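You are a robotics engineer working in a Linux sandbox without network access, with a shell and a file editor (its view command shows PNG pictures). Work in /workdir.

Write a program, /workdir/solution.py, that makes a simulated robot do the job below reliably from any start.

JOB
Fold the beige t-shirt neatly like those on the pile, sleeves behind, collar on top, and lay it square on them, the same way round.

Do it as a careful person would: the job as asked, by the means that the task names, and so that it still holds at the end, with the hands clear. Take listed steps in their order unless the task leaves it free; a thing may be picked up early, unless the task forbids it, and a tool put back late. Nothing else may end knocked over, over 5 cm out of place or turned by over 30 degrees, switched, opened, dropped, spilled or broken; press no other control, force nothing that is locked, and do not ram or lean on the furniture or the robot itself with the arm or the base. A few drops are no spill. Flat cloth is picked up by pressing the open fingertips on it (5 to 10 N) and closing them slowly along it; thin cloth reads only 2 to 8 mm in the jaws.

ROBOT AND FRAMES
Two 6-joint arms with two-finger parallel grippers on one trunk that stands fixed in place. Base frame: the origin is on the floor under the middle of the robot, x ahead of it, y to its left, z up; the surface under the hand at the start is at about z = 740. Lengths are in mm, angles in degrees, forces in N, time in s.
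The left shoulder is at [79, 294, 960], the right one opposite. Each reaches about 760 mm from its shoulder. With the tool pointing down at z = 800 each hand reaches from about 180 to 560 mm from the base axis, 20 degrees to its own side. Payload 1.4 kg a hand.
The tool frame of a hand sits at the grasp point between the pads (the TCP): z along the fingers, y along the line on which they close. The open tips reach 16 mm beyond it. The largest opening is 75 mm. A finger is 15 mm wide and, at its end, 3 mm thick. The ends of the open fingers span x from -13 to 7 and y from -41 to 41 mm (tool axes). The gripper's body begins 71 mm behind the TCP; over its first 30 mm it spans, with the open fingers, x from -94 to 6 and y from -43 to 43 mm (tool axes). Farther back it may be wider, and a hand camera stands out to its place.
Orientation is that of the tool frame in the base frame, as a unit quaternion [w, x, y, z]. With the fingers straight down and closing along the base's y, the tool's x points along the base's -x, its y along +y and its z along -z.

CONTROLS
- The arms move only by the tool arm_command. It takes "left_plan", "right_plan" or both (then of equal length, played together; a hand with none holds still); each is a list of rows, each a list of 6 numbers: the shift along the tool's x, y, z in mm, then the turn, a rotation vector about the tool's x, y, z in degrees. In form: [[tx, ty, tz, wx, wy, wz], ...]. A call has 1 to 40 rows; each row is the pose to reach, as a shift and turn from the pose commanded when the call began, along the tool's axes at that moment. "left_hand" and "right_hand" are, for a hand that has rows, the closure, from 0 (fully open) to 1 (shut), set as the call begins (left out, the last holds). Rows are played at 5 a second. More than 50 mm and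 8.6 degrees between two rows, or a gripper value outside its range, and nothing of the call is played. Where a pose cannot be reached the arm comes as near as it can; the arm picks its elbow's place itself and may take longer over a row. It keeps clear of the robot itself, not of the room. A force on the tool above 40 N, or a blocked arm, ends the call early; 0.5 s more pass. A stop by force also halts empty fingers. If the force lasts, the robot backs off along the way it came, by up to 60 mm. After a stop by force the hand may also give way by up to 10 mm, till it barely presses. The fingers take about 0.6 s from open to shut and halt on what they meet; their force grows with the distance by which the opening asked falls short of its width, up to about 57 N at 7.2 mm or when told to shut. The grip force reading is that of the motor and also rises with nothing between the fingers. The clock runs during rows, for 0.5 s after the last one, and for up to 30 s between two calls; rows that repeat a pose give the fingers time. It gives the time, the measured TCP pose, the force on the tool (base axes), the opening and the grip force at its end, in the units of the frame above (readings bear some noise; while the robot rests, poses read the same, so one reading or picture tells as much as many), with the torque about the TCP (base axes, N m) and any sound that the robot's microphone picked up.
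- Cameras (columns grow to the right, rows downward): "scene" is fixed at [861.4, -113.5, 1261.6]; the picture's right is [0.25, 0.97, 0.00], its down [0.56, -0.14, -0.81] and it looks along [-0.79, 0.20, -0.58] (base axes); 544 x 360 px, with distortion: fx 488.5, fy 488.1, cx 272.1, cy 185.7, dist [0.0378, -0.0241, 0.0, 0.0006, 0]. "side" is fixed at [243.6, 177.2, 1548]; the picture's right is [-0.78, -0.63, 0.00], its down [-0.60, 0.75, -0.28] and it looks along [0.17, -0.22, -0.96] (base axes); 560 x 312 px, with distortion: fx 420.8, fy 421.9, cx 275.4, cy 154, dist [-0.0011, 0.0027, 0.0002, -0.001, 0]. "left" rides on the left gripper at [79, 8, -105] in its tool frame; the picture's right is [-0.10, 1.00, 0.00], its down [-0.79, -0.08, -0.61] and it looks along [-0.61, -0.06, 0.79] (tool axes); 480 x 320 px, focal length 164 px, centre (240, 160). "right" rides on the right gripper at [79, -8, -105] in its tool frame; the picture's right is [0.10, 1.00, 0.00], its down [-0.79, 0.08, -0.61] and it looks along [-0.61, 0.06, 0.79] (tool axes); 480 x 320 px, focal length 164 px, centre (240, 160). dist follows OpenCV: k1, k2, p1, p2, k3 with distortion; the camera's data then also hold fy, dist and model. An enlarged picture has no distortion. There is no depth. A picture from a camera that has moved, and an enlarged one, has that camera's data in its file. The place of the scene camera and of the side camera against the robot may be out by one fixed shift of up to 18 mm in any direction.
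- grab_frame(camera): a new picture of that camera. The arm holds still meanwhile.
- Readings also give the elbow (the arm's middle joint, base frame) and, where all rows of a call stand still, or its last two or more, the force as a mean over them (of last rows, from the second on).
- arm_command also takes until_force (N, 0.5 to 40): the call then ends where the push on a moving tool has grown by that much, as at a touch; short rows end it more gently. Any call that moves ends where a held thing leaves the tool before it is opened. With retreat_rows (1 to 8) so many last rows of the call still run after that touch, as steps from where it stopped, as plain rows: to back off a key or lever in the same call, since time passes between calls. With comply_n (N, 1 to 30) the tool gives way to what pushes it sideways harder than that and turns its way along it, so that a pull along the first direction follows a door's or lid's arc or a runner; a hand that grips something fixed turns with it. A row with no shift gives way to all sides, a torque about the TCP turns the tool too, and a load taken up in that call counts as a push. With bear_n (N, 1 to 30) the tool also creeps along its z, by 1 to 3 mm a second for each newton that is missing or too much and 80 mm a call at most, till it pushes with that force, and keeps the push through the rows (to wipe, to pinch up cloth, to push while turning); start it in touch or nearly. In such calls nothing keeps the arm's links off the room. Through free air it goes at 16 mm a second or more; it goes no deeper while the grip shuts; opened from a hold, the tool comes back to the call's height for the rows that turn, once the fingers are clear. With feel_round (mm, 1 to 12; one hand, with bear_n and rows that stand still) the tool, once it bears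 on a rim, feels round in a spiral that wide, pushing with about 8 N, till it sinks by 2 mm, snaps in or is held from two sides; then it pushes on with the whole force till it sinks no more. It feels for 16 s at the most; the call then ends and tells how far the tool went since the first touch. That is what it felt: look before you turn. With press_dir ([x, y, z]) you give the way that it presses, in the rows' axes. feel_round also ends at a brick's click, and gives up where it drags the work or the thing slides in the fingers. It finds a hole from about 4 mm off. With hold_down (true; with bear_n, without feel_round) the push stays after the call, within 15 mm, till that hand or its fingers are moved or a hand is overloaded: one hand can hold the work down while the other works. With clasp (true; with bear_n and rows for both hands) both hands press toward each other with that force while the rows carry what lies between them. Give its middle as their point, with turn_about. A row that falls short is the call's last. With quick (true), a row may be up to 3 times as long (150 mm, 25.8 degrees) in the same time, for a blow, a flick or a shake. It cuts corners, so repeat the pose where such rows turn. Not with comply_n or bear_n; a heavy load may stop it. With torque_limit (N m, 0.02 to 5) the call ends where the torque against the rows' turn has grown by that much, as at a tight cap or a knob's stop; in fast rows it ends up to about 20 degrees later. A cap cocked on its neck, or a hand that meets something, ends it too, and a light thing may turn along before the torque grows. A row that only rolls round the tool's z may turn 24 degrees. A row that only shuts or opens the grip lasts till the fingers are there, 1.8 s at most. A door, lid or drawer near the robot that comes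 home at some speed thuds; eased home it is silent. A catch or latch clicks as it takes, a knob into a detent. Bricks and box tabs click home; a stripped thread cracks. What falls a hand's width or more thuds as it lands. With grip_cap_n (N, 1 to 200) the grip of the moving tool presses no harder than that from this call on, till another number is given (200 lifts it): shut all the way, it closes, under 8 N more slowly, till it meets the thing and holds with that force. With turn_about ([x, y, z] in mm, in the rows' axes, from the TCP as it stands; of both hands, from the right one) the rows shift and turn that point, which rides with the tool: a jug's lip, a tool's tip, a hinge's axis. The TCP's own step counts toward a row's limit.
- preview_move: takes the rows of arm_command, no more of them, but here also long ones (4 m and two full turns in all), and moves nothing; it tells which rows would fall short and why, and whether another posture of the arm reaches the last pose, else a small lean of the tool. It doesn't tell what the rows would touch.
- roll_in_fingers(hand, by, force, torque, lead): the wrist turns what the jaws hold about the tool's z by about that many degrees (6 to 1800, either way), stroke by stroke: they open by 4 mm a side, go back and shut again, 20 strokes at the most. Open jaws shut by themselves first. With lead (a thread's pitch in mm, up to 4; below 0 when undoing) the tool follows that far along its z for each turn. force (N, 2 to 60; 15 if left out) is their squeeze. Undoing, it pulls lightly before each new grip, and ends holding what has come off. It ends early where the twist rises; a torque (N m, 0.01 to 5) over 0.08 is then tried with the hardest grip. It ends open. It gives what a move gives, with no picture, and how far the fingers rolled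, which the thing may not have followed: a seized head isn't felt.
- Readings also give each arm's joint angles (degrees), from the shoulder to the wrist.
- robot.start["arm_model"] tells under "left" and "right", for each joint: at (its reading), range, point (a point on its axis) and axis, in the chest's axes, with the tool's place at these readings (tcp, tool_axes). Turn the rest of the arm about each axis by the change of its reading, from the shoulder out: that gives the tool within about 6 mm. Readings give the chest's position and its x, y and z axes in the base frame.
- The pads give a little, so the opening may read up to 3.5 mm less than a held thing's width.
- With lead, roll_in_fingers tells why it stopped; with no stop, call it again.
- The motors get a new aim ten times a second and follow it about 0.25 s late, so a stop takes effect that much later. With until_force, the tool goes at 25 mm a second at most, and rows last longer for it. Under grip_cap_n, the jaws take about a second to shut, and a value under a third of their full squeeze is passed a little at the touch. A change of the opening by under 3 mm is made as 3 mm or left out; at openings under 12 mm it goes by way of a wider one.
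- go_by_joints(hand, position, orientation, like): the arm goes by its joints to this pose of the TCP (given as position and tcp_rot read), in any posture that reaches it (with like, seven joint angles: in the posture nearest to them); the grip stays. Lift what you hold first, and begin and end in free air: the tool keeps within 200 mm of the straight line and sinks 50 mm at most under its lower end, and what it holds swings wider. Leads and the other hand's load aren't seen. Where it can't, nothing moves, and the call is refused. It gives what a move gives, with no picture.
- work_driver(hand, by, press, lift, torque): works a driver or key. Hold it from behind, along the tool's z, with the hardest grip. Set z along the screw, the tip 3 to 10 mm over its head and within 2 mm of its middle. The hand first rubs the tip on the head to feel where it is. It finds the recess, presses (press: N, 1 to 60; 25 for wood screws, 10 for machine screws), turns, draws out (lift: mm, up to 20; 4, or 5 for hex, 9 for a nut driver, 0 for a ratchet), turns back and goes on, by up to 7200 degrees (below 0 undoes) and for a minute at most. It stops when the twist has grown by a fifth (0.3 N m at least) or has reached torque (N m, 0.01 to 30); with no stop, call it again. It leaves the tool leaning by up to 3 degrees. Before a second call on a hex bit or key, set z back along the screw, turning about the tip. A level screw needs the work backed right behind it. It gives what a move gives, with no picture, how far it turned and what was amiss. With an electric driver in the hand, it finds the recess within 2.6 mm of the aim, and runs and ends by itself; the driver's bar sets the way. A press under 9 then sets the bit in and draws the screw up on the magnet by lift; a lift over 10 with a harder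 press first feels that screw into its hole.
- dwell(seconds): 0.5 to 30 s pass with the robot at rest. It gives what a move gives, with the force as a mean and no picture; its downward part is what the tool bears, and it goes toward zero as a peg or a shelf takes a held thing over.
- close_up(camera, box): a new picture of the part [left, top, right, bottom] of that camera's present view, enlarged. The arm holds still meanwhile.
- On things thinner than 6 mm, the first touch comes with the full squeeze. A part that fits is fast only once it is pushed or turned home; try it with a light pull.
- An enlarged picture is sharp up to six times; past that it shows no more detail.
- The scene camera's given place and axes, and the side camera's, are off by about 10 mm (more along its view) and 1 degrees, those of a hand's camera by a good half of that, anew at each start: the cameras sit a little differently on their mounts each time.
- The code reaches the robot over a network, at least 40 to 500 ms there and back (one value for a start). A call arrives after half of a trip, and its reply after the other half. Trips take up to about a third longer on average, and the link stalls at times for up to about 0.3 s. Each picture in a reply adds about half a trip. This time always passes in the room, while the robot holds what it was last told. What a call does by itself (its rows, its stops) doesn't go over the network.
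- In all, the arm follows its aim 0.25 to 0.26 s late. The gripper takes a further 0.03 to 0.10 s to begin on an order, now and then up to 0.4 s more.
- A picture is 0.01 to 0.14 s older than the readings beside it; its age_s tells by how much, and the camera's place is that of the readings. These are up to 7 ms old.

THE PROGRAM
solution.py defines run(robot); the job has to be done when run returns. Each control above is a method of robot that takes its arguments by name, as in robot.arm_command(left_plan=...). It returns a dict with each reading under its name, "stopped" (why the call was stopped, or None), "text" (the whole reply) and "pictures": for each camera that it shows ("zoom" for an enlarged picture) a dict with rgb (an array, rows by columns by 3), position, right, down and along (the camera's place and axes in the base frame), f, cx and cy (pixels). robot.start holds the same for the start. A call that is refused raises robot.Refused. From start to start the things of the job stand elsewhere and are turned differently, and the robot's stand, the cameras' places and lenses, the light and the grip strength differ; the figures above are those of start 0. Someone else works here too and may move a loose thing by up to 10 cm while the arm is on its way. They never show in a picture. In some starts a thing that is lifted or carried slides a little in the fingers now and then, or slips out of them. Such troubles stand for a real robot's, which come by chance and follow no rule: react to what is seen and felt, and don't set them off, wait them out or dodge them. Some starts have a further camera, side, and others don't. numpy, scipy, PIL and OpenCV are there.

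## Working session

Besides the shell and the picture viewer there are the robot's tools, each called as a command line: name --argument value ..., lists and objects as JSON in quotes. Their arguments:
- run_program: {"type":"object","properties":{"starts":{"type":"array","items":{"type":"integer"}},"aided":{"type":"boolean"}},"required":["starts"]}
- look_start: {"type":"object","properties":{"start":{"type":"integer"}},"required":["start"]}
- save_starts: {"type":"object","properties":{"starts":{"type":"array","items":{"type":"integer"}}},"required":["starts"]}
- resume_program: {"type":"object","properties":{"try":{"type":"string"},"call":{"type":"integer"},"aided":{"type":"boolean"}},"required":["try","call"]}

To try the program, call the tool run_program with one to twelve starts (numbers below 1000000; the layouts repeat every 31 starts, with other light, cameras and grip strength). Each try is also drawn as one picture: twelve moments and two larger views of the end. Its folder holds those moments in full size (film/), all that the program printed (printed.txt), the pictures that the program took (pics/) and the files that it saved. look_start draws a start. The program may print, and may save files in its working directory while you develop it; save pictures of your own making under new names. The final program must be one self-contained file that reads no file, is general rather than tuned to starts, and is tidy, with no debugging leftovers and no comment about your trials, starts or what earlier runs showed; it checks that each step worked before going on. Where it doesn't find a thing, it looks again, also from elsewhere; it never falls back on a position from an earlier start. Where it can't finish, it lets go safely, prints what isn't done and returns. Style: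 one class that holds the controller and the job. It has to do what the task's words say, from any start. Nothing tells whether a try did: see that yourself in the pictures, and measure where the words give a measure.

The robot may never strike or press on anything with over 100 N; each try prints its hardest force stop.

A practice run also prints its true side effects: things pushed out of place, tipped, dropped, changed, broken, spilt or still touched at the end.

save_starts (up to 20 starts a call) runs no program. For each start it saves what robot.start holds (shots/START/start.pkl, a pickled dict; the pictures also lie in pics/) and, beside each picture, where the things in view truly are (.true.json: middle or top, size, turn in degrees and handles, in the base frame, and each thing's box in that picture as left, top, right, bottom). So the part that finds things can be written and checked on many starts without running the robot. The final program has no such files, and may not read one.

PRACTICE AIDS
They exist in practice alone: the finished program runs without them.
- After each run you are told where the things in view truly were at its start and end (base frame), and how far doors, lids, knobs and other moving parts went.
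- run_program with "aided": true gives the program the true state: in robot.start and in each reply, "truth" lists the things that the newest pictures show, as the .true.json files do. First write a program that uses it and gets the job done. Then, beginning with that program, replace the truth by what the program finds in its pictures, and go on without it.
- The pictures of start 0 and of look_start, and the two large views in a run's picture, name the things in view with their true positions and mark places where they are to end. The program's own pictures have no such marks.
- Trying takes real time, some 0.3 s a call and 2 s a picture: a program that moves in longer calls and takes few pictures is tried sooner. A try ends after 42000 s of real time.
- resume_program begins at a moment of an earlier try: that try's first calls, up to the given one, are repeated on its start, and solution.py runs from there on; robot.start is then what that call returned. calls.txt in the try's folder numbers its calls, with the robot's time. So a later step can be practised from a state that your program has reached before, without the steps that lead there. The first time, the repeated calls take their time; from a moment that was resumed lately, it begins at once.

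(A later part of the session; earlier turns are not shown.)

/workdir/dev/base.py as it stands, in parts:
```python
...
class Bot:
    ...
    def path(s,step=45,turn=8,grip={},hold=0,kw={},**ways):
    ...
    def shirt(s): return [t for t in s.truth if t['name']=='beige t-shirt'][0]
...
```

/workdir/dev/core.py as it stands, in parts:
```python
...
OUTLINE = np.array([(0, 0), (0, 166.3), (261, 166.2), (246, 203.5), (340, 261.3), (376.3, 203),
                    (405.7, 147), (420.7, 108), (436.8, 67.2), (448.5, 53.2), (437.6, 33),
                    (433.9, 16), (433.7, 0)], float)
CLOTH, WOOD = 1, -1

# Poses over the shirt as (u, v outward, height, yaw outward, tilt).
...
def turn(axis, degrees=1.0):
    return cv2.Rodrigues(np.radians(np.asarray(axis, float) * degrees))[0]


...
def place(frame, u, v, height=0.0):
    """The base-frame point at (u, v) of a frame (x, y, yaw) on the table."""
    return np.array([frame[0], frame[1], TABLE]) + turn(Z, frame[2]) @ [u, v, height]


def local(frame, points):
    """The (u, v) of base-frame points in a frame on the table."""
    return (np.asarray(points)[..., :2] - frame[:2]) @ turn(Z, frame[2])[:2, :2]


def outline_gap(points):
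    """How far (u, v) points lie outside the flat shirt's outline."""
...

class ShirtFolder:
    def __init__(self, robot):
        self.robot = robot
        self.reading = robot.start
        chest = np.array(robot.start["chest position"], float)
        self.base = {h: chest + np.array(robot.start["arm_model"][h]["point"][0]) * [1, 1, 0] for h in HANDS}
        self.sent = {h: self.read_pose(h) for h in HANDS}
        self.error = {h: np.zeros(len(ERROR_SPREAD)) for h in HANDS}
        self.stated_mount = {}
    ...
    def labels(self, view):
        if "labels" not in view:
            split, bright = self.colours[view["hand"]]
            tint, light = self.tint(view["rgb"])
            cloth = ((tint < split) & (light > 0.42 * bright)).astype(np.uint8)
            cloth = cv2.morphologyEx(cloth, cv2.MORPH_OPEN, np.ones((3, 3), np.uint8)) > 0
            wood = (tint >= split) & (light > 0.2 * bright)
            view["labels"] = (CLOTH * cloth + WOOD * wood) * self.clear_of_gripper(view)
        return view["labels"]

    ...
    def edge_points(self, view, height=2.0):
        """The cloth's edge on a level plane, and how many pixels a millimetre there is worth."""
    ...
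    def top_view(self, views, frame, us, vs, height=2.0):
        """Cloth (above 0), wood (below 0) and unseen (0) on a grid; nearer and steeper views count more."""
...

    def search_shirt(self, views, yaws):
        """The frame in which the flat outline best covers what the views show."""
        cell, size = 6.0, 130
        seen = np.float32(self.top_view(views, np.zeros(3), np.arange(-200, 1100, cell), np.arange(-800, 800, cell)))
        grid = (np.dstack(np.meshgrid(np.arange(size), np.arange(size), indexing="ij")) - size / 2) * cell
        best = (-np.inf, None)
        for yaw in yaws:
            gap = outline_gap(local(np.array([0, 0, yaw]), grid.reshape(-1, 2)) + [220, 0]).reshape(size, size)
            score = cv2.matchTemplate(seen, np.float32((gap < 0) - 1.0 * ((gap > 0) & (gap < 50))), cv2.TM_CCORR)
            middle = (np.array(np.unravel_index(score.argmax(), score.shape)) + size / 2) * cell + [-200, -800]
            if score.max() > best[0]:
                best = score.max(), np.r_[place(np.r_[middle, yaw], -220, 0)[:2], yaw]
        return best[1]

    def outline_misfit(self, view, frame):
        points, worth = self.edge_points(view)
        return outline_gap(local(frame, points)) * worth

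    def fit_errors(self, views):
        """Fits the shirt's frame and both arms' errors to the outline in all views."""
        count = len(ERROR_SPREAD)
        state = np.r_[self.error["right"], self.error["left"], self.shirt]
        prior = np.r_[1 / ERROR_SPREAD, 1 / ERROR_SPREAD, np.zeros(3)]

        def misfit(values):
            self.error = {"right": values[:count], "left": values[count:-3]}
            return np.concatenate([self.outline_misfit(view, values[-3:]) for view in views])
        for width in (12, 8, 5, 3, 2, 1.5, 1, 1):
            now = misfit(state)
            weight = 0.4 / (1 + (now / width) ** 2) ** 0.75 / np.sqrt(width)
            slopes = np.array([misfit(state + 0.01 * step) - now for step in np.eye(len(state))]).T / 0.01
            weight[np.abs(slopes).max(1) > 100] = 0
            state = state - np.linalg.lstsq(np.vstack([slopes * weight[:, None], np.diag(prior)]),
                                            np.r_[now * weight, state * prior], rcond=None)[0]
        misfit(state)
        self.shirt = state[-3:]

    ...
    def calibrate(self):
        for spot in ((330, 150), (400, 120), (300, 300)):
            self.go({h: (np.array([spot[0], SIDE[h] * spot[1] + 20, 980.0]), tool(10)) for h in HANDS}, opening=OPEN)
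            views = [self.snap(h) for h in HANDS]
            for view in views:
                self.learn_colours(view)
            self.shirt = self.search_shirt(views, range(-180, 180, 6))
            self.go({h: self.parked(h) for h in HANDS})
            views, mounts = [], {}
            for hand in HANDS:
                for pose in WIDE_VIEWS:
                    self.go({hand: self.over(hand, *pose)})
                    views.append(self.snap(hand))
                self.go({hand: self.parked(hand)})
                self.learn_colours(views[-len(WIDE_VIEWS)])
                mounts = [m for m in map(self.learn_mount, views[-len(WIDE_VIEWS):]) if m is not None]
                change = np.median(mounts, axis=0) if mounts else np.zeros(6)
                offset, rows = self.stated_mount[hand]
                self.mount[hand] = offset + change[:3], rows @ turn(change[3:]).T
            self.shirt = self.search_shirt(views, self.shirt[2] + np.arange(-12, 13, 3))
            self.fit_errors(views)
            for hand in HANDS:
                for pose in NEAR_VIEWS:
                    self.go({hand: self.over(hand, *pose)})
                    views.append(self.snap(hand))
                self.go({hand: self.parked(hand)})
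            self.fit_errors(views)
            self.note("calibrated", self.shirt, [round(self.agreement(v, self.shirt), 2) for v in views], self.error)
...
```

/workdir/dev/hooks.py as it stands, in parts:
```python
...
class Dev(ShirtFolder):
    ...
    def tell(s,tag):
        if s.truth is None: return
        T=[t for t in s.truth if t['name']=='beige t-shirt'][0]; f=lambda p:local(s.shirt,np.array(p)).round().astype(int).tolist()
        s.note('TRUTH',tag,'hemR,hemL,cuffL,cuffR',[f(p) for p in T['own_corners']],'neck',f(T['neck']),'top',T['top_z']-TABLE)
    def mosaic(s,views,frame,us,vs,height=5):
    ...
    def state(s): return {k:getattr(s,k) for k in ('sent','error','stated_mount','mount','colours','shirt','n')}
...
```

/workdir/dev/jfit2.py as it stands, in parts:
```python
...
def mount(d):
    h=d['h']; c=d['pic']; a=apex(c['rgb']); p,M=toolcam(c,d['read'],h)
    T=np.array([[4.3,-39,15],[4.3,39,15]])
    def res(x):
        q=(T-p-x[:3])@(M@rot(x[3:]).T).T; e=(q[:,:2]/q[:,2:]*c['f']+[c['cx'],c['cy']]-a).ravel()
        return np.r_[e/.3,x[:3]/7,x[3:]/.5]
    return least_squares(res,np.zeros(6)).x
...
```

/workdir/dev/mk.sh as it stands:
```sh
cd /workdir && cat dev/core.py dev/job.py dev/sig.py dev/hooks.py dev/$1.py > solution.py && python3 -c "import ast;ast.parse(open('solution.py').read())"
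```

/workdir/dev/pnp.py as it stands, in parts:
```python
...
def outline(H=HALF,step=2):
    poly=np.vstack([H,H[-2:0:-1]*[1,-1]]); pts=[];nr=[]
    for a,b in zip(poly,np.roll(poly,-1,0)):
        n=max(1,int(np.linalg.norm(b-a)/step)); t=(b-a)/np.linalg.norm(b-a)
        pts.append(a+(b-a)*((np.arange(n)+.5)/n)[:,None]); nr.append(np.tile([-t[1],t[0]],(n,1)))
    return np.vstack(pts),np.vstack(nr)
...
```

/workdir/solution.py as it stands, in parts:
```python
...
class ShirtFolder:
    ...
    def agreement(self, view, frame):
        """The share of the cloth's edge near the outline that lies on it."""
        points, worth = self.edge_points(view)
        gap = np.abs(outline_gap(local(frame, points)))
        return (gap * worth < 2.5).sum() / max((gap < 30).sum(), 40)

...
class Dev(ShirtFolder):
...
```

run_program --starts '[0,1,3,5,6,9,15,16,22,23,25,27]' --aided true

```text
start 0: the program ran to its end; ended at 98 s after 65 calls; force stops 0; side effects: none; picture: runs/011_start0/film.png
truly, at the start (base frame, mm): beige t-shirt middle [494.0, 53.0, 742.0], its own corners (two of the hem, then the upper outer ends) [[315.0, -168.0, 742.0], [227.0, 153.0, 742.0], [538.0, 327.0, 743.0], [671.0, -160.0, 743.0]], the middle of its top edge [690.0, 107.0, 742.0], 100% lying open; side handle middle [444.0, 470.0, 762.0], turned -75.0 degrees; water pan middle [230.0, 458.0, 772.0], turned -75.0 degrees; lid knob middle [343.0, 499.0, 757.0], turned -75.0 degrees; handle rest middle [438.0, 494.0, 750.0], turned -75.0 degrees; side handle middle [431.0, 518.0, 762.0], turned -75.0 degrees; folded beige t-shirt middle [522.0, -326.0, 771.0], turned -80.0 degrees; folded beige t-shirt middle [523.0, -318.0, 750.0], turned -83.0 degrees
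truly, at the end (base frame, mm): beige t-shirt middle [494.0, 53.0, 742.0], its own corners (two of the hem, then the upper outer ends) [[315.0, -168.0, 742.0], [227.0, 153.0, 742.0], [538.0, 327.0, 743.0], [671.0, -160.0, 743.0]], the middle of its top edge [690.0, 107.0, 742.0], 100% lying open; water pan middle [230.0, 458.0, 772.0], turned -75.0 degrees; lid knob middle [343.0, 499.0, 757.0], turned -75.0 degrees; fire door middle [148.0, 594.0, 784.0], turned -75.0 degrees; handle rest middle [438.0, 494.0, 750.0], turned -75.0 degrees; folded beige t-shirt middle [522.0, -326.0, 771.0], turned -80.0 degrees; folded beige t-shirt middle [523.0, -318.0, 750.0], turned -83.0 degrees; parts stand middle [123.0, 678.0, 763.0], turned -75.0 degrees

start 1: the program ran to its end; ended at 117 s after 65 calls; force stops 0; side effects: none; picture: runs/011_start1/film.png
truly, at the start (base frame, mm): beige t-shirt middle [494.0, 124.0, 742.0], its own corners (two of the hem, then the upper outer ends) [[315.0, -98.0, 742.0], [227.0, 224.0, 742.0], [538.0, 398.0, 743.0], [671.0, -89.0, 743.0]], the middle of its top edge [690.0, 178.0, 742.0], 100% lying open; folded beige t-shirt middle [508.0, -275.0, 771.0], turned -81.0 degrees; folded beige t-shirt middle [509.0, -267.0, 750.0], turned -84.0 degrees; water pan middle [230.0, 529.0, 772.0], turned -75.0 degrees; side handle middle [444.0, 541.0, 762.0], turned -75.0 degrees; lid knob middle [343.0, 570.0, 757.0], turned -75.0 degrees; handle rest middle [438.0, 565.0, 750.0], turned -75.0 degrees; side handle middle [431.0, 589.0, 762.0], turned -75.0 degrees
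truly, at the end (base frame, mm): beige t-shirt middle [494.0, 124.0, 742.0], its own corners (two of the hem, then the upper outer ends) [[315.0, -98.0, 742.0], [227.0, 224.0, 742.0], [538.0, 398.0, 743.0], [671.0, -89.0, 743.0]], the middle of its top edge [690.0, 178.0, 742.0], 100% lying open; water pan middle [230.0, 529.0, 772.0], turned -75.0 degrees; lid knob middle [343.0, 570.0, 757.0], turned -75.0 degrees; side handle middle [431.0, 589.0, 762.0], turned -75.0 degrees; fire door middle [148.0, 664.0, 784.0], turned -75.0 degrees; handle rest middle [438.0, 565.0, 750.0], turned -75.0 degrees; folded beige t-shirt middle [508.0, -275.0, 771.0], turned -81.0 degrees; folded beige t-shirt middle [509.0, -267.0, 750.0], turned -84.0 degrees; smoker lid middle [349.0, 717.0, 775.0], turned -75.0 degrees; parts stand middle [123.0, 748.0, 763.0], turned -75.0 degrees

start 3: the program ran to its end; ended at 104 s after 65 calls; force stops 0; side effects: none; picture: runs/011_start3/film.png
truly, at the start (base frame, mm): beige t-shirt middle [459.0, 89.0, 742.0], its own corners (two of the hem, then the upper outer ends) [[279.0, -133.0, 742.0], [191.0, 188.0, 742.0], [503.0, 363.0, 743.0], [636.0, -124.0, 743.0]], the middle of its top edge [654.0, 142.0, 742.0], 100% lying open; side handle middle [409.0, 505.0, 762.0], turned -75.0 degrees; lid knob middle [307.0, 535.0, 757.0], turned -75.0 degrees; water pan middle [194.0, 493.0, 772.0], turned -75.0 degrees; handle rest middle [402.0, 530.0, 750.0], turned -75.0 degrees; side handle middle [396.0, 554.0, 762.0], turned -75.0 degrees; folded beige t-shirt middle [482.0, -295.0, 771.0], turned -81.0 degrees; folded beige t-shirt middle [482.0, -288.0, 750.0], turned -83.0 degrees
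truly, at the end (base frame, mm): beige t-shirt middle [459.0, 89.0, 742.0], its own corners (two of the hem, then the upper outer ends) [[279.0, -133.0, 742.0], [191.0, 188.0, 742.0], [503.0, 363.0, 743.0], [636.0, -124.0, 743.0]], the middle of its top edge [654.0, 142.0, 742.0], 100% lying open; water pan middle [194.0, 493.0, 772.0], turned -75.0 degrees; folded beige t-shirt middle [482.0, -295.0, 771.0], turned -81.0 degrees; folded beige t-shirt middle [482.0, -288.0, 750.0], turned -83.0 degrees

start 5: the program ran to its end; ended at 99 s after 65 calls; force stops 0; side effects: none; picture: runs/011_start5/film.png
truly, at the start (base frame, mm): beige t-shirt middle [459.0, -53.0, 742.0], its own corners (two of the hem, then the upper outer ends) [[279.0, -274.0, 742.0], [191.0, 47.0, 742.0], [503.0, 221.0, 743.0], [636.0, -266.0, 743.0]], the middle of its top edge [654.0, 1.0, 742.0], 100% lying open; water pan middle [194.0, 352.0, 772.0], turned -75.0 degrees; side handle middle [409.0, 364.0, 762.0], turned -75.0 degrees; lid knob middle [307.0, 393.0, 757.0], turned -75.0 degrees; handle rest middle [402.0, 388.0, 750.0], turned -75.0 degrees; side handle middle [396.0, 412.0, 762.0], turned -75.0 degrees; folded beige t-shirt middle [478.0, -476.0, 771.0], turned -73.0 degrees; folded beige t-shirt middle [478.0, -466.0, 750.0], turned -76.0 degrees
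truly, at the end (base frame, mm): beige t-shirt middle [459.0, -53.0, 742.0], its own corners (two of the hem, then the upper outer ends) [[279.0, -274.0, 742.0], [191.0, 47.0, 742.0], [503.0, 221.0, 743.0], [636.0, -266.0, 743.0]], the middle of its top edge [654.0, 1.0, 742.0], 100% lying open; water pan middle [194.0, 352.0, 772.0], turned -75.0 degrees; side handle middle [396.0, 412.0, 762.0], turned -75.0 degrees; smoker lid middle [314.0, 540.0, 775.0], turned -75.0 degrees; folded beige t-shirt middle [478.0, -476.0, 771.0], turned -73.0 degrees; folded beige t-shirt middle [478.0, -466.0, 750.0], turned -76.0 degrees; parts stand middle [88.0, 572.0, 763.0], turned -75.0 degrees; leaflet middle [606.0, 605.0, 873.0], turned -75.0 degrees

start 6: the program ran to its end; ended at 124 s after 65 calls; force stops 0; side effects: none; picture: runs/011_start6/film.png
truly, at the start (base frame, mm): beige t-shirt middle [459.0, 160.0, 742.0], its own corners (two of the hem, then the upper outer ends) [[279.0, -62.0, 742.0], [191.0, 259.0, 742.0], [503.0, 433.0, 743.0], [636.0, -54.0, 743.0]], the middle of its top edge [654.0, 213.0, 742.0], 100% lying open; folded beige t-shirt middle [487.0, -283.0, 771.0], turned -88.0 degrees; folded beige t-shirt middle [489.0, -277.0, 750.0], turned -90.0 degrees; water pan middle [194.0, 564.0, 772.0], turned -75.0 degrees; side handle middle [409.0, 576.0, 762.0], turned -75.0 degrees; lid knob middle [307.0, 605.0, 757.0], turned -75.0 degrees; handle rest middle [402.0, 600.0, 750.0], turned -75.0 degrees; side handle middle [396.0, 624.0, 762.0], turned -75.0 degrees
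truly, at the end (base frame, mm): beige t-shirt middle [459.0, 160.0, 742.0], its own corners (two of the hem, then the upper outer ends) [[279.0, -62.0, 742.0], [191.0, 259.0, 742.0], [503.0, 433.0, 743.0], [636.0, -54.0, 743.0]], the middle of its top edge [654.0, 213.0, 742.0], 100% lying open; water pan middle [194.0, 564.0, 772.0], turned -75.0 degrees; lid knob middle [307.0, 605.0, 757.0], turned -75.0 degrees; side handle middle [409.0, 576.0, 762.0], turned -75.0 degrees; side handle middle [396.0, 624.0, 762.0], turned -75.0 degrees; handle rest middle [402.0, 600.0, 750.0], turned -75.0 degrees; folded beige t-shirt middle [487.0, -283.0, 771.0], turned -88.0 degrees; folded beige t-shirt middle [489.0, -277.0, 750.0], turned -90.0 degrees; fire door middle [112.0, 700.0, 784.0], turned -75.0 degrees; smoker lid middle [314.0, 752.0, 775.0], turned -75.0 degrees

start 9: the program ran to its end; ended at 115 s after 65 calls; force stops 0; side effects: none; picture: runs/011_start9/film.png
truly, at the start (base frame, mm): beige t-shirt middle [459.0, 18.0, 742.0], its own corners (two of the hem, then the upper outer ends) [[279.0, -204.0, 742.0], [191.0, 118.0, 742.0], [503.0, 292.0, 743.0], [636.0, -195.0, 743.0]], the middle of its top edge [654.0, 72.0, 742.0], 100% lying open; side handle middle [409.0, 435.0, 762.0], turned -75.0 degrees; lid knob middle [307.0, 464.0, 757.0], turned -75.0 degrees; water pan middle [194.0, 423.0, 772.0], turned -75.0 degrees; handle rest middle [402.0, 459.0, 750.0], turned -75.0 degrees; side handle middle [396.0, 483.0, 762.0], turned -75.0 degrees; folded beige t-shirt middle [471.0, -390.0, 771.0], turned -86.0 degrees; folded beige t-shirt middle [473.0, -384.0, 750.0], turned -89.0 degrees; smoker lid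 middle [314.0, 611.0, 775.0], turned -75.0 degrees
truly, at the end (base frame, mm): beige t-shirt middle [459.0, 18.0, 742.0], its own corners (two of the hem, then the upper outer ends) [[279.0, -204.0, 742.0], [191.0, 118.0, 742.0], [503.0, 292.0, 743.0], [636.0, -195.0, 743.0]], the middle of its top edge [654.0, 72.0, 742.0], 100% lying open; water pan middle [194.0, 423.0, 772.0], turned -75.0 degrees; folded beige t-shirt middle [471.0, -390.0, 771.0], turned -86.0 degrees; folded beige t-shirt middle [473.0, -384.0, 750.0], turned -89.0 degrees; parts stand middle [88.0, 642.0, 763.0], turned -75.0 degrees; leaflet middle [606.0, 675.0, 873.0], turned -75.0 degrees

start 15: the program ran to its end; ended at 96 s after 65 calls; force stops 0; side effects: none; picture: runs/011_start15/film.png
truly, at the start (base frame, mm): beige t-shirt middle [459.0, 18.0, 742.0], its own corners (two of the hem, then the upper outer ends) [[279.0, -204.0, 742.0], [191.0, 118.0, 742.0], [503.0, 292.0, 743.0], [636.0, -195.0, 743.0]], the middle of its top edge [654.0, 72.0, 742.0], 100% lying open; folded beige t-shirt middle [519.0, -383.0, 771.0], turned -62.0 degrees; folded beige t-shirt middle [521.0, -376.0, 750.0], turned -65.0 degrees; water pan middle [194.0, 423.0, 772.0], turned -75.0 degrees; side handle middle [409.0, 435.0, 762.0], turned -75.0 degrees; lid knob middle [307.0, 464.0, 757.0], turned -75.0 degrees; handle rest middle [402.0, 459.0, 750.0], turned -75.0 degrees; side handle middle [396.0, 483.0, 762.0], turned -75.0 degrees
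truly, at the end (base frame, mm): beige t-shirt middle [459.0, 18.0, 742.0], its own corners (two of the hem, then the upper outer ends) [[279.0, -204.0, 742.0], [191.0, 118.0, 742.0], [503.0, 292.0, 743.0], [636.0, -195.0, 743.0]], the middle of its top edge [654.0, 72.0, 742.0], 100% lying open; lid knob middle [307.0, 464.0, 757.0], turned -75.0 degrees; water pan middle [194.0, 423.0, 772.0], turned -75.0 degrees; side handle middle [409.0, 435.0, 762.0], turned -75.0 degrees; handle rest middle [402.0, 459.0, 750.0], turned -75.0 degrees; fire door middle [112.0, 558.0, 784.0], turned -75.0 degrees; smoker lid middle [314.0, 611.0, 775.0], turned -75.0 degrees; folded beige t-shirt middle [519.0, -383.0, 771.0], turned -62.0 degrees; folded beige t-shirt middle [521.0, -376.0, 750.0], turned -65.0 degrees; parts stand middle [88.0, 642.0, 763.0], turned -75.0 degrees; leaflet middle [606.0, 675.0, 873.0], turned -75.0 degrees

start 16: the program ran to its end; ended at 96 s after 65 calls; force stops 0; side effects: none; picture: runs/011_start16/film.png
truly, at the start (base frame, mm): beige t-shirt middle [530.0, 89.0, 742.0], its own corners (two of the hem, then the upper outer ends) [[350.0, -133.0, 742.0], [262.0, 188.0, 742.0], [574.0, 363.0, 743.0], [707.0, -124.0, 743.0]], the middle of its top edge [725.0, 142.0, 742.0], 100% lying open; folded beige t-shirt middle [551.0, -345.0, 771.0], turned -85.0 degrees; water pan middle [265.0, 493.0, 772.0], turned -75.0 degrees; folded beige t-shirt middle [552.0, -338.0, 750.0], turned -87.0 degrees; lid knob middle [378.0, 535.0, 757.0], turned -75.0 degrees; side handle middle [480.0, 505.0, 762.0], turned -75.0 degrees
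truly, at the end (base frame, mm): beige t-shirt middle [530.0, 89.0, 742.0], its own corners (two of the hem, then the upper outer ends) [[350.0, -133.0, 742.0], [262.0, 188.0, 742.0], [574.0, 363.0, 743.0], [707.0, -124.0, 743.0]], the middle of its top edge [725.0, 142.0, 742.0], 100% lying open; water pan middle [265.0, 493.0, 772.0], turned -75.0 degrees; lid knob middle [378.0, 535.0, 757.0], turned -75.0 degrees; fire door middle [183.0, 629.0, 784.0], turned -75.0 degrees; side handle middle [480.0, 505.0, 762.0], turned -75.0 degrees; side handle middle [466.0, 554.0, 762.0], turned -75.0 degrees; handle rest middle [473.0, 530.0, 750.0], turned -75.0 degrees; smoker lid middle [385.0, 682.0, 775.0], turned -75.0 degrees; folded beige t-shirt middle [551.0, -345.0, 771.0], turned -85.0 degrees; folded beige t-shirt middle [552.0, -338.0, 750.0], turned -87.0 degrees; parts stand middle [158.0, 713.0, 763.0], turned -75.0 degrees

start 22: the program ran to its end; ended at 96 s after 65 calls; force stops 0; side effects: none; picture: runs/011_start22/film.png
truly, at the start (base frame, mm): beige t-shirt middle [459.0, -53.0, 742.0], its own corners (two of the hem, then the upper outer ends) [[279.0, -274.0, 742.0], [191.0, 47.0, 742.0], [503.0, 221.0, 743.0], [636.0, -266.0, 743.0]], the middle of its top edge [654.0, 1.0, 742.0], 100% lying open; water pan middle [194.0, 352.0, 772.0], turned -75.0 degrees; lid knob middle [307.0, 393.0, 757.0], turned -75.0 degrees; side handle middle [409.0, 364.0, 762.0], turned -75.0 degrees; folded beige t-shirt middle [473.0, -506.0, 771.0], turned -92.0 degrees; folded beige t-shirt middle [475.0, -501.0, 750.0], turned -94.0 degrees; handle rest middle [402.0, 388.0, 750.0], turned -75.0 degrees; side handle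 middle [396.0, 412.0, 762.0], turned -75.0 degrees
truly, at the end (base frame, mm): beige t-shirt middle [459.0, -53.0, 742.0], its own corners (two of the hem, then the upper outer ends) [[279.0, -274.0, 742.0], [191.0, 47.0, 742.0], [503.0, 221.0, 743.0], [636.0, -266.0, 743.0]], the middle of its top edge [654.0, 1.0, 742.0], 100% lying open; water pan middle [194.0, 352.0, 772.0], turned -75.0 degrees; side handle middle [409.0, 364.0, 762.0], turned -75.0 degrees; handle rest middle [402.0, 388.0, 750.0], turned -75.0 degrees; folded beige t-shirt middle [473.0, -506.0, 771.0], turned -92.0 degrees; folded beige t-shirt middle [475.0, -501.0, 750.0], turned -94.0 degrees; leaflet middle [606.0, 605.0, 873.0], turned -75.0 degrees

start 23: the program ran to its end; ended at 122 s after 65 calls; force stops 0; side effects: none; picture: runs/011_start23/film.png
truly, at the start (base frame, mm): beige t-shirt middle [459.0, -53.0, 742.0], its own corners (two of the hem, then the upper outer ends) [[279.0, -274.0, 742.0], [191.0, 47.0, 742.0], [503.0, 221.0, 743.0], [636.0, -266.0, 743.0]], the middle of its top edge [654.0, 1.0, 742.0], 100% lying open; water pan middle [194.0, 352.0, 772.0], turned -75.0 degrees; side handle middle [409.0, 364.0, 762.0], turned -75.0 degrees; lid knob middle [307.0, 393.0, 757.0], turned -75.0 degrees; folded beige t-shirt middle [551.0, -476.0, 771.0], turned -100.0 degrees; folded beige t-shirt middle [554.0, -472.0, 750.0], turned -102.0 degrees; handle rest middle [402.0, 388.0, 750.0], turned -75.0 degrees; side handle middle [396.0, 412.0, 762.0], turned -75.0 degrees
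truly, at the end (base frame, mm): beige t-shirt middle [459.0, -53.0, 742.0], its own corners (two of the hem, then the upper outer ends) [[279.0, -274.0, 742.0], [191.0, 47.0, 742.0], [503.0, 221.0, 743.0], [636.0, -266.0, 743.0]], the middle of its top edge [654.0, 1.0, 742.0], 100% lying open; lid knob middle [307.0, 393.0, 757.0], turned -75.0 degrees; water pan middle [194.0, 352.0, 772.0], turned -75.0 degrees; smoker lid middle [314.0, 540.0, 775.0], turned -75.0 degrees; side handle middle [396.0, 412.0, 762.0], turned -75.0 degrees; fire door middle [112.0, 488.0, 784.0], turned -75.0 degrees; side handle middle [409.0, 364.0, 762.0], turned -75.0 degrees; handle rest middle [402.0, 388.0, 750.0], turned -75.0 degrees; parts stand middle [88.0, 572.0, 763.0], turned -75.0 degrees; folded beige t-shirt middle [551.0, -476.0, 771.0], turned -100.0 degrees; folded beige t-shirt middle [554.0, -472.0, 750.0], turned -102.0 degrees; leaflet middle [606.0, 605.0, 873.0], turned -75.0 degrees

start 25: the program ran to its end; ended at 106 s after 65 calls; force stops 0; side effects: none; picture: runs/011_start25/film.png
truly, at the start (base frame, mm): beige t-shirt middle [530.0, 89.0, 742.0], its own corners (two of the hem, then the upper outer ends) [[350.0, -133.0, 742.0], [262.0, 188.0, 742.0], [574.0, 363.0, 743.0], [707.0, -124.0, 743.0]], the middle of its top edge [725.0, 142.0, 742.0], 100% lying open; water pan middle [265.0, 493.0, 772.0], turned -75.0 degrees; lid knob middle [378.0, 535.0, 757.0], turned -75.0 degrees; side handle middle [480.0, 505.0, 762.0], turned -75.0 degrees; handle rest middle [473.0, 530.0, 750.0], turned -75.0 degrees; side handle middle [466.0, 554.0, 762.0], turned -75.0 degrees; folded beige t-shirt middle [551.0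, -290.0, 771.0], turned -70.0 degrees; folded beige t-shirt middle [550.0, -280.0, 750.0], turned -73.0 degrees
truly, at the end (base frame, mm): beige t-shirt middle [530.0, 89.0, 742.0], its own corners (two of the hem, then the upper outer ends) [[350.0, -133.0, 742.0], [262.0, 188.0, 742.0], [574.0, 363.0, 743.0], [707.0, -124.0, 743.0]], the middle of its top edge [725.0, 142.0, 742.0], 100% lying open; water pan middle [265.0, 493.0, 772.0], turned -75.0 degrees; side handle middle [480.0, 505.0, 762.0], turned -75.0 degrees; handle rest middle [473.0, 530.0, 750.0], turned -75.0 degrees; smoker lid middle [385.0, 682.0, 775.0], turned -75.0 degrees; folded beige t-shirt middle [551.0, -290.0, 771.0], turned -70.0 degrees; folded beige t-shirt middle [550.0, -280.0, 750.0], turned -73.0 degrees; parts stand middle [158.0, 713.0, 763.0], turned -75.0 degrees

start 27: the program ran to its end; ended at 102 s after 65 calls; force stops 0; side effects: none; picture: runs/011_start27/film.png
truly, at the start (base frame, mm): beige t-shirt middle [494.0, 53.0, 742.0], its own corners (two of the hem, then the upper outer ends) [[315.0, -168.0, 742.0], [227.0, 153.0, 742.0], [538.0, 327.0, 743.0], [671.0, -160.0, 743.0]], the middle of its top edge [690.0, 107.0, 742.0], 100% lying open; side handle middle [444.0, 470.0, 762.0], turned -75.0 degrees; water pan middle [230.0, 458.0, 772.0], turned -75.0 degrees; lid knob middle [343.0, 499.0, 757.0], turned -75.0 degrees; handle rest middle [438.0, 494.0, 750.0], turned -75.0 degrees; side handle middle [431.0, 518.0, 762.0], turned -75.0 degrees; folded beige t-shirt middle [576.0, -368.0, 771.0], turned -87.0 degrees; folded beige t-shirt middle [578.0, -362.0, 750.0], turned -90.0 degrees
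truly, at the end (base frame, mm): beige t-shirt middle [494.0, 53.0, 742.0], its own corners (two of the hem, then the upper outer ends) [[315.0, -168.0, 742.0], [227.0, 153.0, 742.0], [538.0, 327.0, 743.0], [671.0, -160.0, 743.0]], the middle of its top edge [690.0, 107.0, 742.0], 100% lying open; water pan middle [230.0, 458.0, 772.0], turned -75.0 degrees; fire door middle [148.0, 594.0, 784.0], turned -75.0 degrees; folded beige t-shirt middle [576.0, -368.0, 771.0], turned -87.0 degrees; folded beige t-shirt middle [578.0, -362.0, 750.0], turned -90.0 degrees; parts stand middle [123.0, 678.0, 763.0], turned -75.0 degrees
```

```bash
cd /workdir; cat > dev/off.py <<'E'
# offline helpers: a controller restored from a saved state
import sys,pickle,os; sys.path.insert(0,'/workdir/dev'); sys.path.insert(0,'/workdir')
import numpy as np,cv2
np.set_printoptions(precision=1,suppress=True,linewidth=220)
os.makedirs('/tmp/fake',exist_ok=True); os.chdir('/tmp/fake')
import solution as S
os.chdir('/workdir')
class R:
    def __init__(s,k): s.start=pickle.load(open(f'/workdir/shots/{k}/start.pkl','rb'))
def load(run,k,name='state.pkl'):
    d=pickle.load(open(f'/workdir/runs/{run:03d}_start{k}/{name}','rb')); b=S.Dev(R(k%31)); b.__dict__.update(d[0]); b.note=lambda *a:print(*a); return (b,)+tuple(d[1:])
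def tile(ims,cols,out='dev/a.png',sc=1):
    ims=[cv2.resize(i,None,fx=sc,fy=sc,interpolation=cv2.INTER_AREA) for i in ims]
    h=max(i.shape[0] for i in ims); w=max(i.shape[1] for i in ims); ims=[np.pad(i,((0,h-i.shape[0]+2),(0,w-i.shape[1]+2),(0,0))) for i in ims]
    while len(ims)%cols: ims.append(ims[0]*0)
    cv2.imwrite('/workdir/'+out,np.vstack([np.hstack(ims[i:i+cols]) for i in range(0,len(ims),cols)])[:,:,::-1])
E
python3 - <<'E'
import sys; sys.path.insert(0,'dev')
from off import *
ims=[]; CAL={}
for k in [0,1,3,5,6,9,15,16,22,23,25,27]:
    b,V,P,T=load(11,k)
    print(k,b.shirt,min(b.agreement(v,b.shirt) for v in V).round(2),b.colours)
    CAL[k]=dict(error={h:np.round(e,3).tolist() for h,e in b.error.items()},mount={h:[np.round(m[0],3).tolist(),np.round(m[1],6).tolist()] for h,m in b.mount.items()},colours={h:[float(x) for x in c] for h,c in b.colours.items()},shirt=np.round(b.shirt,2).tolist())
    if k in (0,22): ims+=[v['rgb'] for v in P]
tile(ims,3)
open('dev/cal.py','w').write('CAL='+repr(CAL)+'\n')
E
```

```text
0 [263.4  -8.6  15.9] 0.99 {'right': (np.float32(0.13961238), np.float32(132.42953)), 'left': (np.float32(0.136302), np.float32(146.9736))}
1 [275.   63.8  13.4] 0.83 {'right': (np.float32(0.17006963), np.float32(121.65616)), 'left': (np.float32(0.14813331), np.float32(143.29662))}
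3 [231.3  29.2  16. ] 0.92 {'right': (np.float32(0.15014112), np.float32(125.97094)), 'left': (np.float32(0.094021946), np.float32(156.27707))}
5 [ 236.3 -118.3   15.8] 0.84 {'right': (np.float32(0.10081312), np.float32(147.35284)), 'left': (np.float32(0.18079278), np.float32(139.69879))}
6 [234.3  99.3  16.3] 0.99 {'right': (np.float32(0.15246192), np.float32(128.91444)), 'left': (np.float32(0.15017307), np.float32(124.83719))}
9 [222.7 -42.8  15.9] 0.6 {'right': (np.float32(0.21148434), np.float32(150.40051)), 'left': (np.float32(0.18208218), np.float32(145.26726))}
15 [230.9 -44.9  16.1] 0.88 {'right': (np.float32(0.119182825), np.float32(139.09555)), 'left': (np.float32(0.15601942), np.float32(142.58191))}
16 [301.3  26.   16. ] 0.91 {'right': (np.float32(0.17012411), np.float32(125.50705)), 'left': (np.float32(0.23596144), np.float32(161.37398))}
22 [ 222.4 -116.9   15.7] 0.92 {'right': (np.float32(0.11423826), np.float32(150.13663)), 'left': (np.float32(0.08067268), np.float32(147.87206))}
23 [ 235.1 -112.3   15.3] 0.89 {'right': (np.float32(0.1802417), np.float32(128.41054)), 'left': (np.float32(0.1745665), np.float32(135.908))}
25 [297.9  23.5  15.4] 1.0 {'right': (np.float32(0.16339713), np.float32(149.71353)), 'left': (np.float32(0.17581925), np.float32(155.67798))}
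27 [260.7  -5.   16.1] 0.92 {'right': (np.float32(0.17979655), np.float32(169.80768)), 'left': (np.float32(0.1663751), np.float32(177.1442))}
```

View /workdir/dev/a.png

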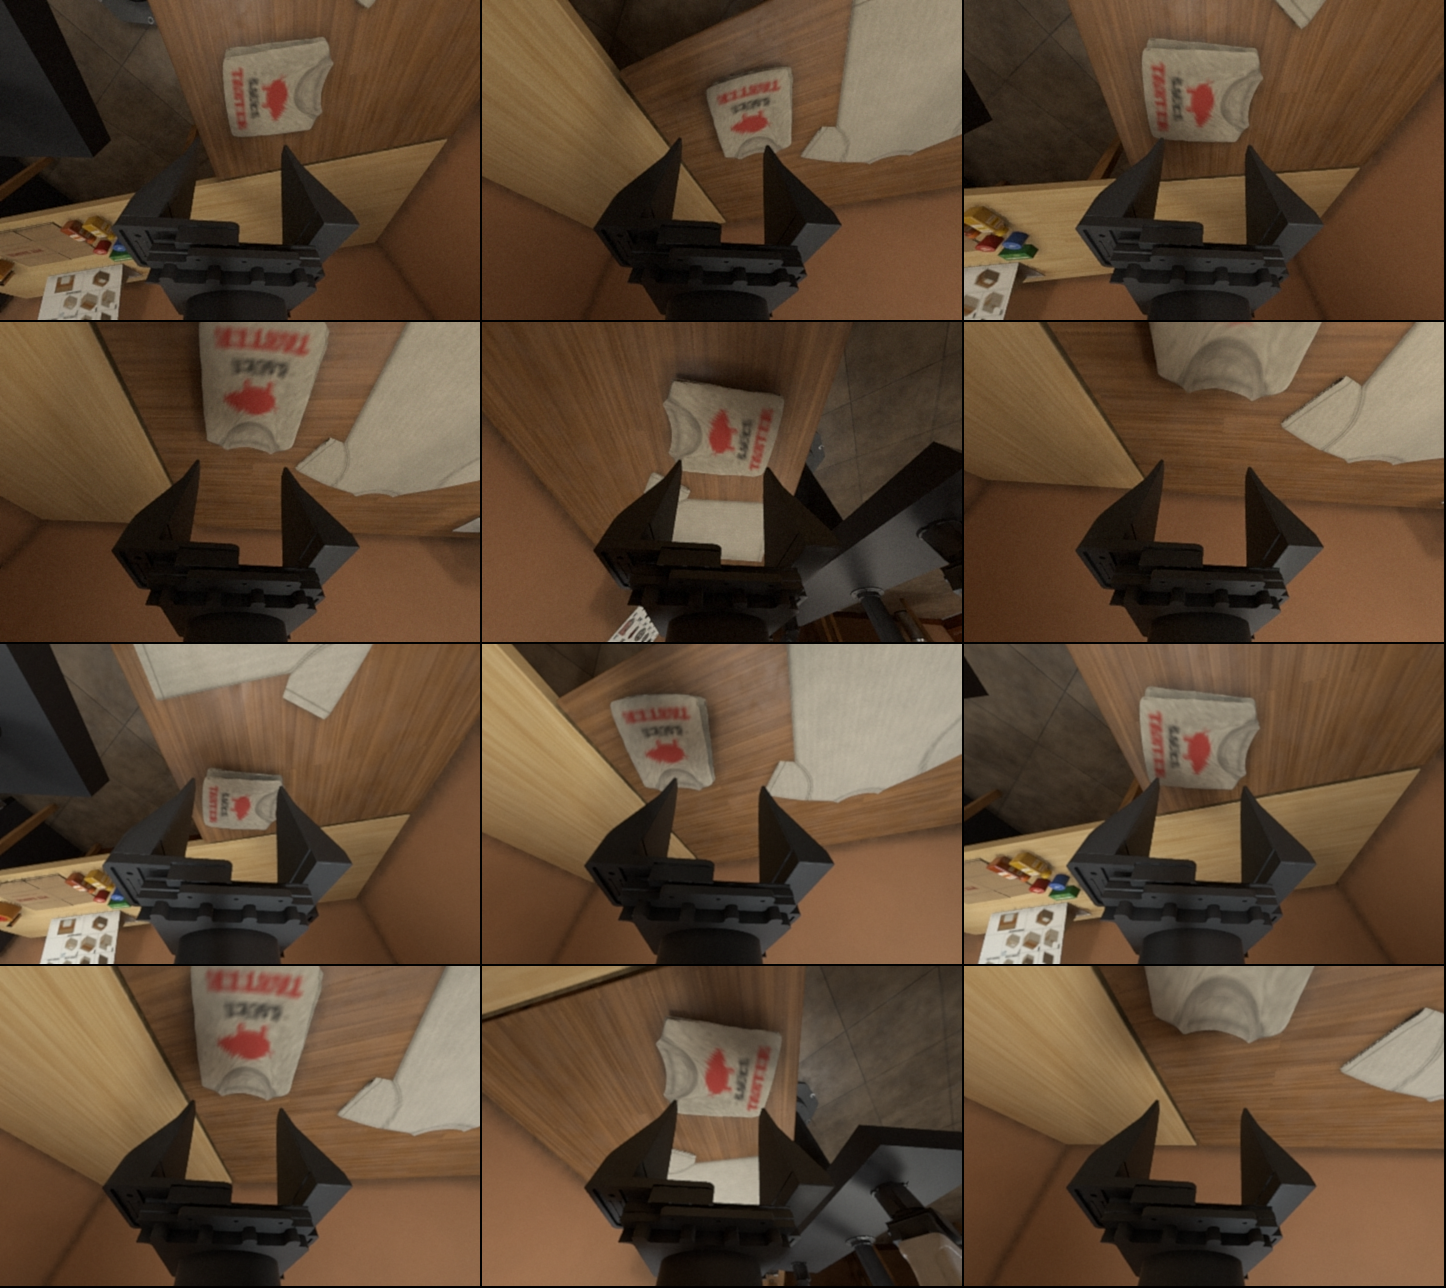

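```bash
cd /workdir; cp dev/core.py dev/core_v1.py; cp dev/job.py dev/job_v1.py; python3 - <<'E'
import re
s=open('dev/core.py').read()
s=s.replace('''class ShirtFolder:''','''def shape_gap(shape, points):
    """How far base-frame points lie outside a shape: a frame and the cuts that folds make in the outline."""
    uv = local(shape, points)
    share = np.c_[1 - uv[:, 0] / NECK, uv[:, 0] / NECK]
    return np.max([outline_gap(uv), -uv[:, 1] - share @ shape[RIGHT], uv[:, 1] - share @ shape[LEFT],
                   shape[BOTTOM] - uv[:, 0]], axis=0)


class ShirtFolder:''')
s=s.replace('''CLOTH, WOOD = 1, -1
''','''NECK, COLLAR_TIPS = OUTLINE[-1, 0], OUTLINE[:, 0].max()
CLOTH, WOOD = 1, -1

# A shape is (x, y, yaw) and five cuts: each side's distance from the middle at hem and neck, and the bottom's u.
RIGHT, LEFT, BOTTOM = slice(3, 5), slice(5, 7), 7
CUT = {"right": RIGHT, "left": LEFT}
UNFOLDED = np.array([400.0, 400, 400, 400, -100])
FOLDED = np.array([94.0, 94, 94, 94, 219])
''')
s=s.replace('''            cloth = ((tint < split) & (light > 0.42 * bright)).astype(np.uint8)
            cloth = cv2.morphologyEx(cloth, cv2.MORPH_OPEN, np.ones((3, 3), np.uint8)) > 0
            wood = (tint >= split) & (light > 0.2 * bright)
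''','''            cloth = np.uint8((tint < split) & (light > 0.42 * bright))
            red_print = cv2.dilate(np.uint8((tint > split + 0.55) & (light > 0.15 * bright)), np.ones((3, 3), np.uint8))
            cloth = cv2.morphologyEx(cloth | red_print, cv2.MORPH_OPEN, np.ones((3, 3), np.uint8)) > 0
            wood = (tint >= split) & (light > 0.2 * bright) & ~cloth
''')
a=s.index('    def search_shirt'); b=s.index('    def outline_misfit')
s=s[:a]+'''    def search(self, views, cuts, yaws, height=2.0, near=None):
        """The shape with these cuts that best covers what the views show, within 150 mm of near if given."""
        cell, size, corner = 6.0, 110, np.array([-200, -1000])
        xs, ys = np.arange(corner[0], 1100, cell), np.arange(corner[1], 900, cell)
        seen = np.float32(self.top_view(views, np.zeros(3), xs, ys, height))
        grid = (np.dstack(np.meshgrid(np.arange(size), np.arange(size), indexing="ij")) - size / 2) * cell
        middles = np.dstack(np.meshgrid(xs[:1 - size], ys[:1 - size], indexing="ij")) + size / 2 * cell
        middle_u, best = (max(cuts[-1], 0) + NECK) / 2, (-np.inf, None)
        for yaw in yaws:
            origin = turn(Z, yaw)[:2, 0] * -middle_u
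            gap = shape_gap(np.r_[origin, yaw, cuts], grid.reshape(-1, 2)).reshape(size, size)
            score = cv2.matchTemplate(seen, np.float32((gap < 0) - 1.0 * ((gap > 0) & (gap < 40))), cv2.TM_CCORR)
            if near is not None:
                score[np.linalg.norm(middles - place(near, middle_u, 0)[:2], axis=2) > 150] = -np.inf
            if score.max() > best[0]:
                best = score.max(), np.r_[middles.reshape(-1, 2)[score.argmax()] + origin, yaw, cuts]
        return best[1]

    def fit_shape(self, views, guess, spread, heights=(2.0,), keep=None):
        """Fits a shape that fills these heights to the cloth's edges; also gives how many points lie on it."""
        layers = [np.concatenate([self.edge_points(view, height)[0] for view in views]) for height in heights]
        worth = np.concatenate([self.edge_points(view, heights[-1])[1] for view in views])
        kept = np.abs(shape_gap(guess, layers[-1])) < 70
        if keep is not None:
            kept &= keep(*local(guess, layers[-1]).T)

        def shape_of(change):
            return guess + change * spread

        def misfit(change):
            gaps = np.min([shape_gap(shape_of(change), points[kept]) for points in layers], axis=0)
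            return gaps * np.minimum(worth[kept], 0.7)
        change = np.zeros(len(guess))
        for width in (8, 3, 1.2):
            change = least_squares(lambda c: np.r_[misfit(c), 2 * c], change, loss="cauchy", f_scale=width, max_nfev=25).x
        return shape_of(change), int((np.abs(misfit(change)) < 1.5).sum())

'''+s[b:]
s=s.replace("self.shirt = self.search_shirt(views, range(-180, 180, 6))","self.shirt = self.search(views, UNFOLDED, range(-180, 180, 6))")
s=s.replace("self.shirt = self.search_shirt(views, self.shirt[2] + np.arange(-12, 13, 3))","self.shirt = self.search(views, UNFOLDED, self.shirt[2] + np.arange(-12, 13, 3))")
s=s.replace('self.error["left"], self.shirt]','self.error["left"], self.shirt[:3]]').replace("self.shirt = state[-3:]","self.shirt = np.r_[state[-3:], UNFOLDED]")
open('dev/core.py','w').write(s)
E
sh dev/mk.sh e8; python3 - <<'E'
import sys,time; sys.path.insert(0,'dev')
from off import *
ims=[]
for k in [0,1,3,5,6,9,15,16,22,23,25,27]:
    b,V,P,T=load(11,k); t=time.time()
    for v in P: v.pop('labels',0); v.pop('rays',0)
    b.shirt=np.r_[b.shirt,S.UNFOLDED]
    g=b.search(P[:2],S.FOLDED,range(-180,180,8),36)
    f,n=b.fit_shape(P[2:5],g,np.array([30,30,10,4,4,4,4,10]),(10,36))
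    tr=[t for t in T if t['name'].startswith('folded')][0]
    Ts=[t for t in T if t['name']=='beige t-shirt'][0]; c=np.array(Ts['own_corners'])[:2,:2]; F=np.r_[c.mean(0),15.3]
    mid=S.place(f,(f[7]+448.5)/2,(f[5:7].mean()-f[3:5].mean())/2)
    print(k,g[2],f[2:],n,'rel shirt',S.local(b.shirt,mid)-S.local(F,np.array(tr['centre'])),round(f[2]-b.shirt[2]-(tr['yaw']+90-15.3),1),round(time.time()-t,1))
    if k in (0,9,22,25):
        us,vs=np.arange(480,150,-1.),np.arange(150,-250,-1.)
        im=b.mosaic(P[2:5],f,us,vs,40); G=S.place(f,0,0)+np.dstack(np.meshgrid(us,vs,indexing='ij'))@S.turn(S.Z,f[2]).T[:2]
        im[np.abs(S.shape_gap(f,G.reshape(-1,3)).reshape(im.shape[:2]))<.6]=(0,255,0); ims.append(im)
        ims.append(np.repeat(np.uint8(127+127*b.labels(P[2]))[...,None],3,2))
    if k==22:
        for hgt in(0,40,80):
            ims.append((b.mosaic([P[2]],f,us,vs,hgt)//2+b.mosaic([P[3]],f,us,vs,hgt)//2))
tile(ims,4,sc=.8)
E
```

```text
0 12.0 [  4.5  92.4  62.8  33.8  87.2 249.8] 285 rel shirt [11.6 13.3] -6.2 0.8
1 4.0 [  0.9  85.2  58.5  33.9  93.1 247.1] 244 rel shirt [ 7.9 15. ] -6.3 1.0
3 12.0 [ 11.8  44.3  48.4  94.5  94.7 245.7] 357 rel shirt [ 9.2 24.9] 2.1 1.1
5 20.0 [ 17.9  53.   48.4  93.1  93.8 241.1] 394 rel shirt [ 8. 22.] 0.4 1.2
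6 -180.0 [-173.5   96.4  110.5   89.3   60.   251. ] 396 rel shirt [-3.9  4.9] -176.5 1.3
9 4.0 [  3.5  79.2  90.8  85.9  93.1 251.7] 449 rel shirt [2.8 3.3] -1.1 0.8
15 28.0 [ 27.6  41.5  52.6  79.   94.7 249.8] 346 rel shirt [ 2.8 27.2] -1.2 0.9
16 4.0 [  6.6  78.   92.6  79.8  89.  246. ] 464 rel shirt [4.6 7.4] 0.9 1.0
22 -180.0 [-183.4   86.9   63.8   95.7  116.   248.1] 423 rel shirt [ 4.1 12.2] -181.8 1.2
23 -12.0 [ -9.   -2.9  58.4  95.1  95.9 243.8] 405 rel shirt [18.5 29.8] 1.0 1.0
25 20.0 [ 20.1  91.7  88.5  91.5  88.1 240.3] 426 rel shirt [1.6 6.6] 0.0 0.7
27 -180.0 [-176.6   78.    72.7  121.1   56.5  246.8] 300 rel shirt [-0.5 19.4] -180.4 1.1
```

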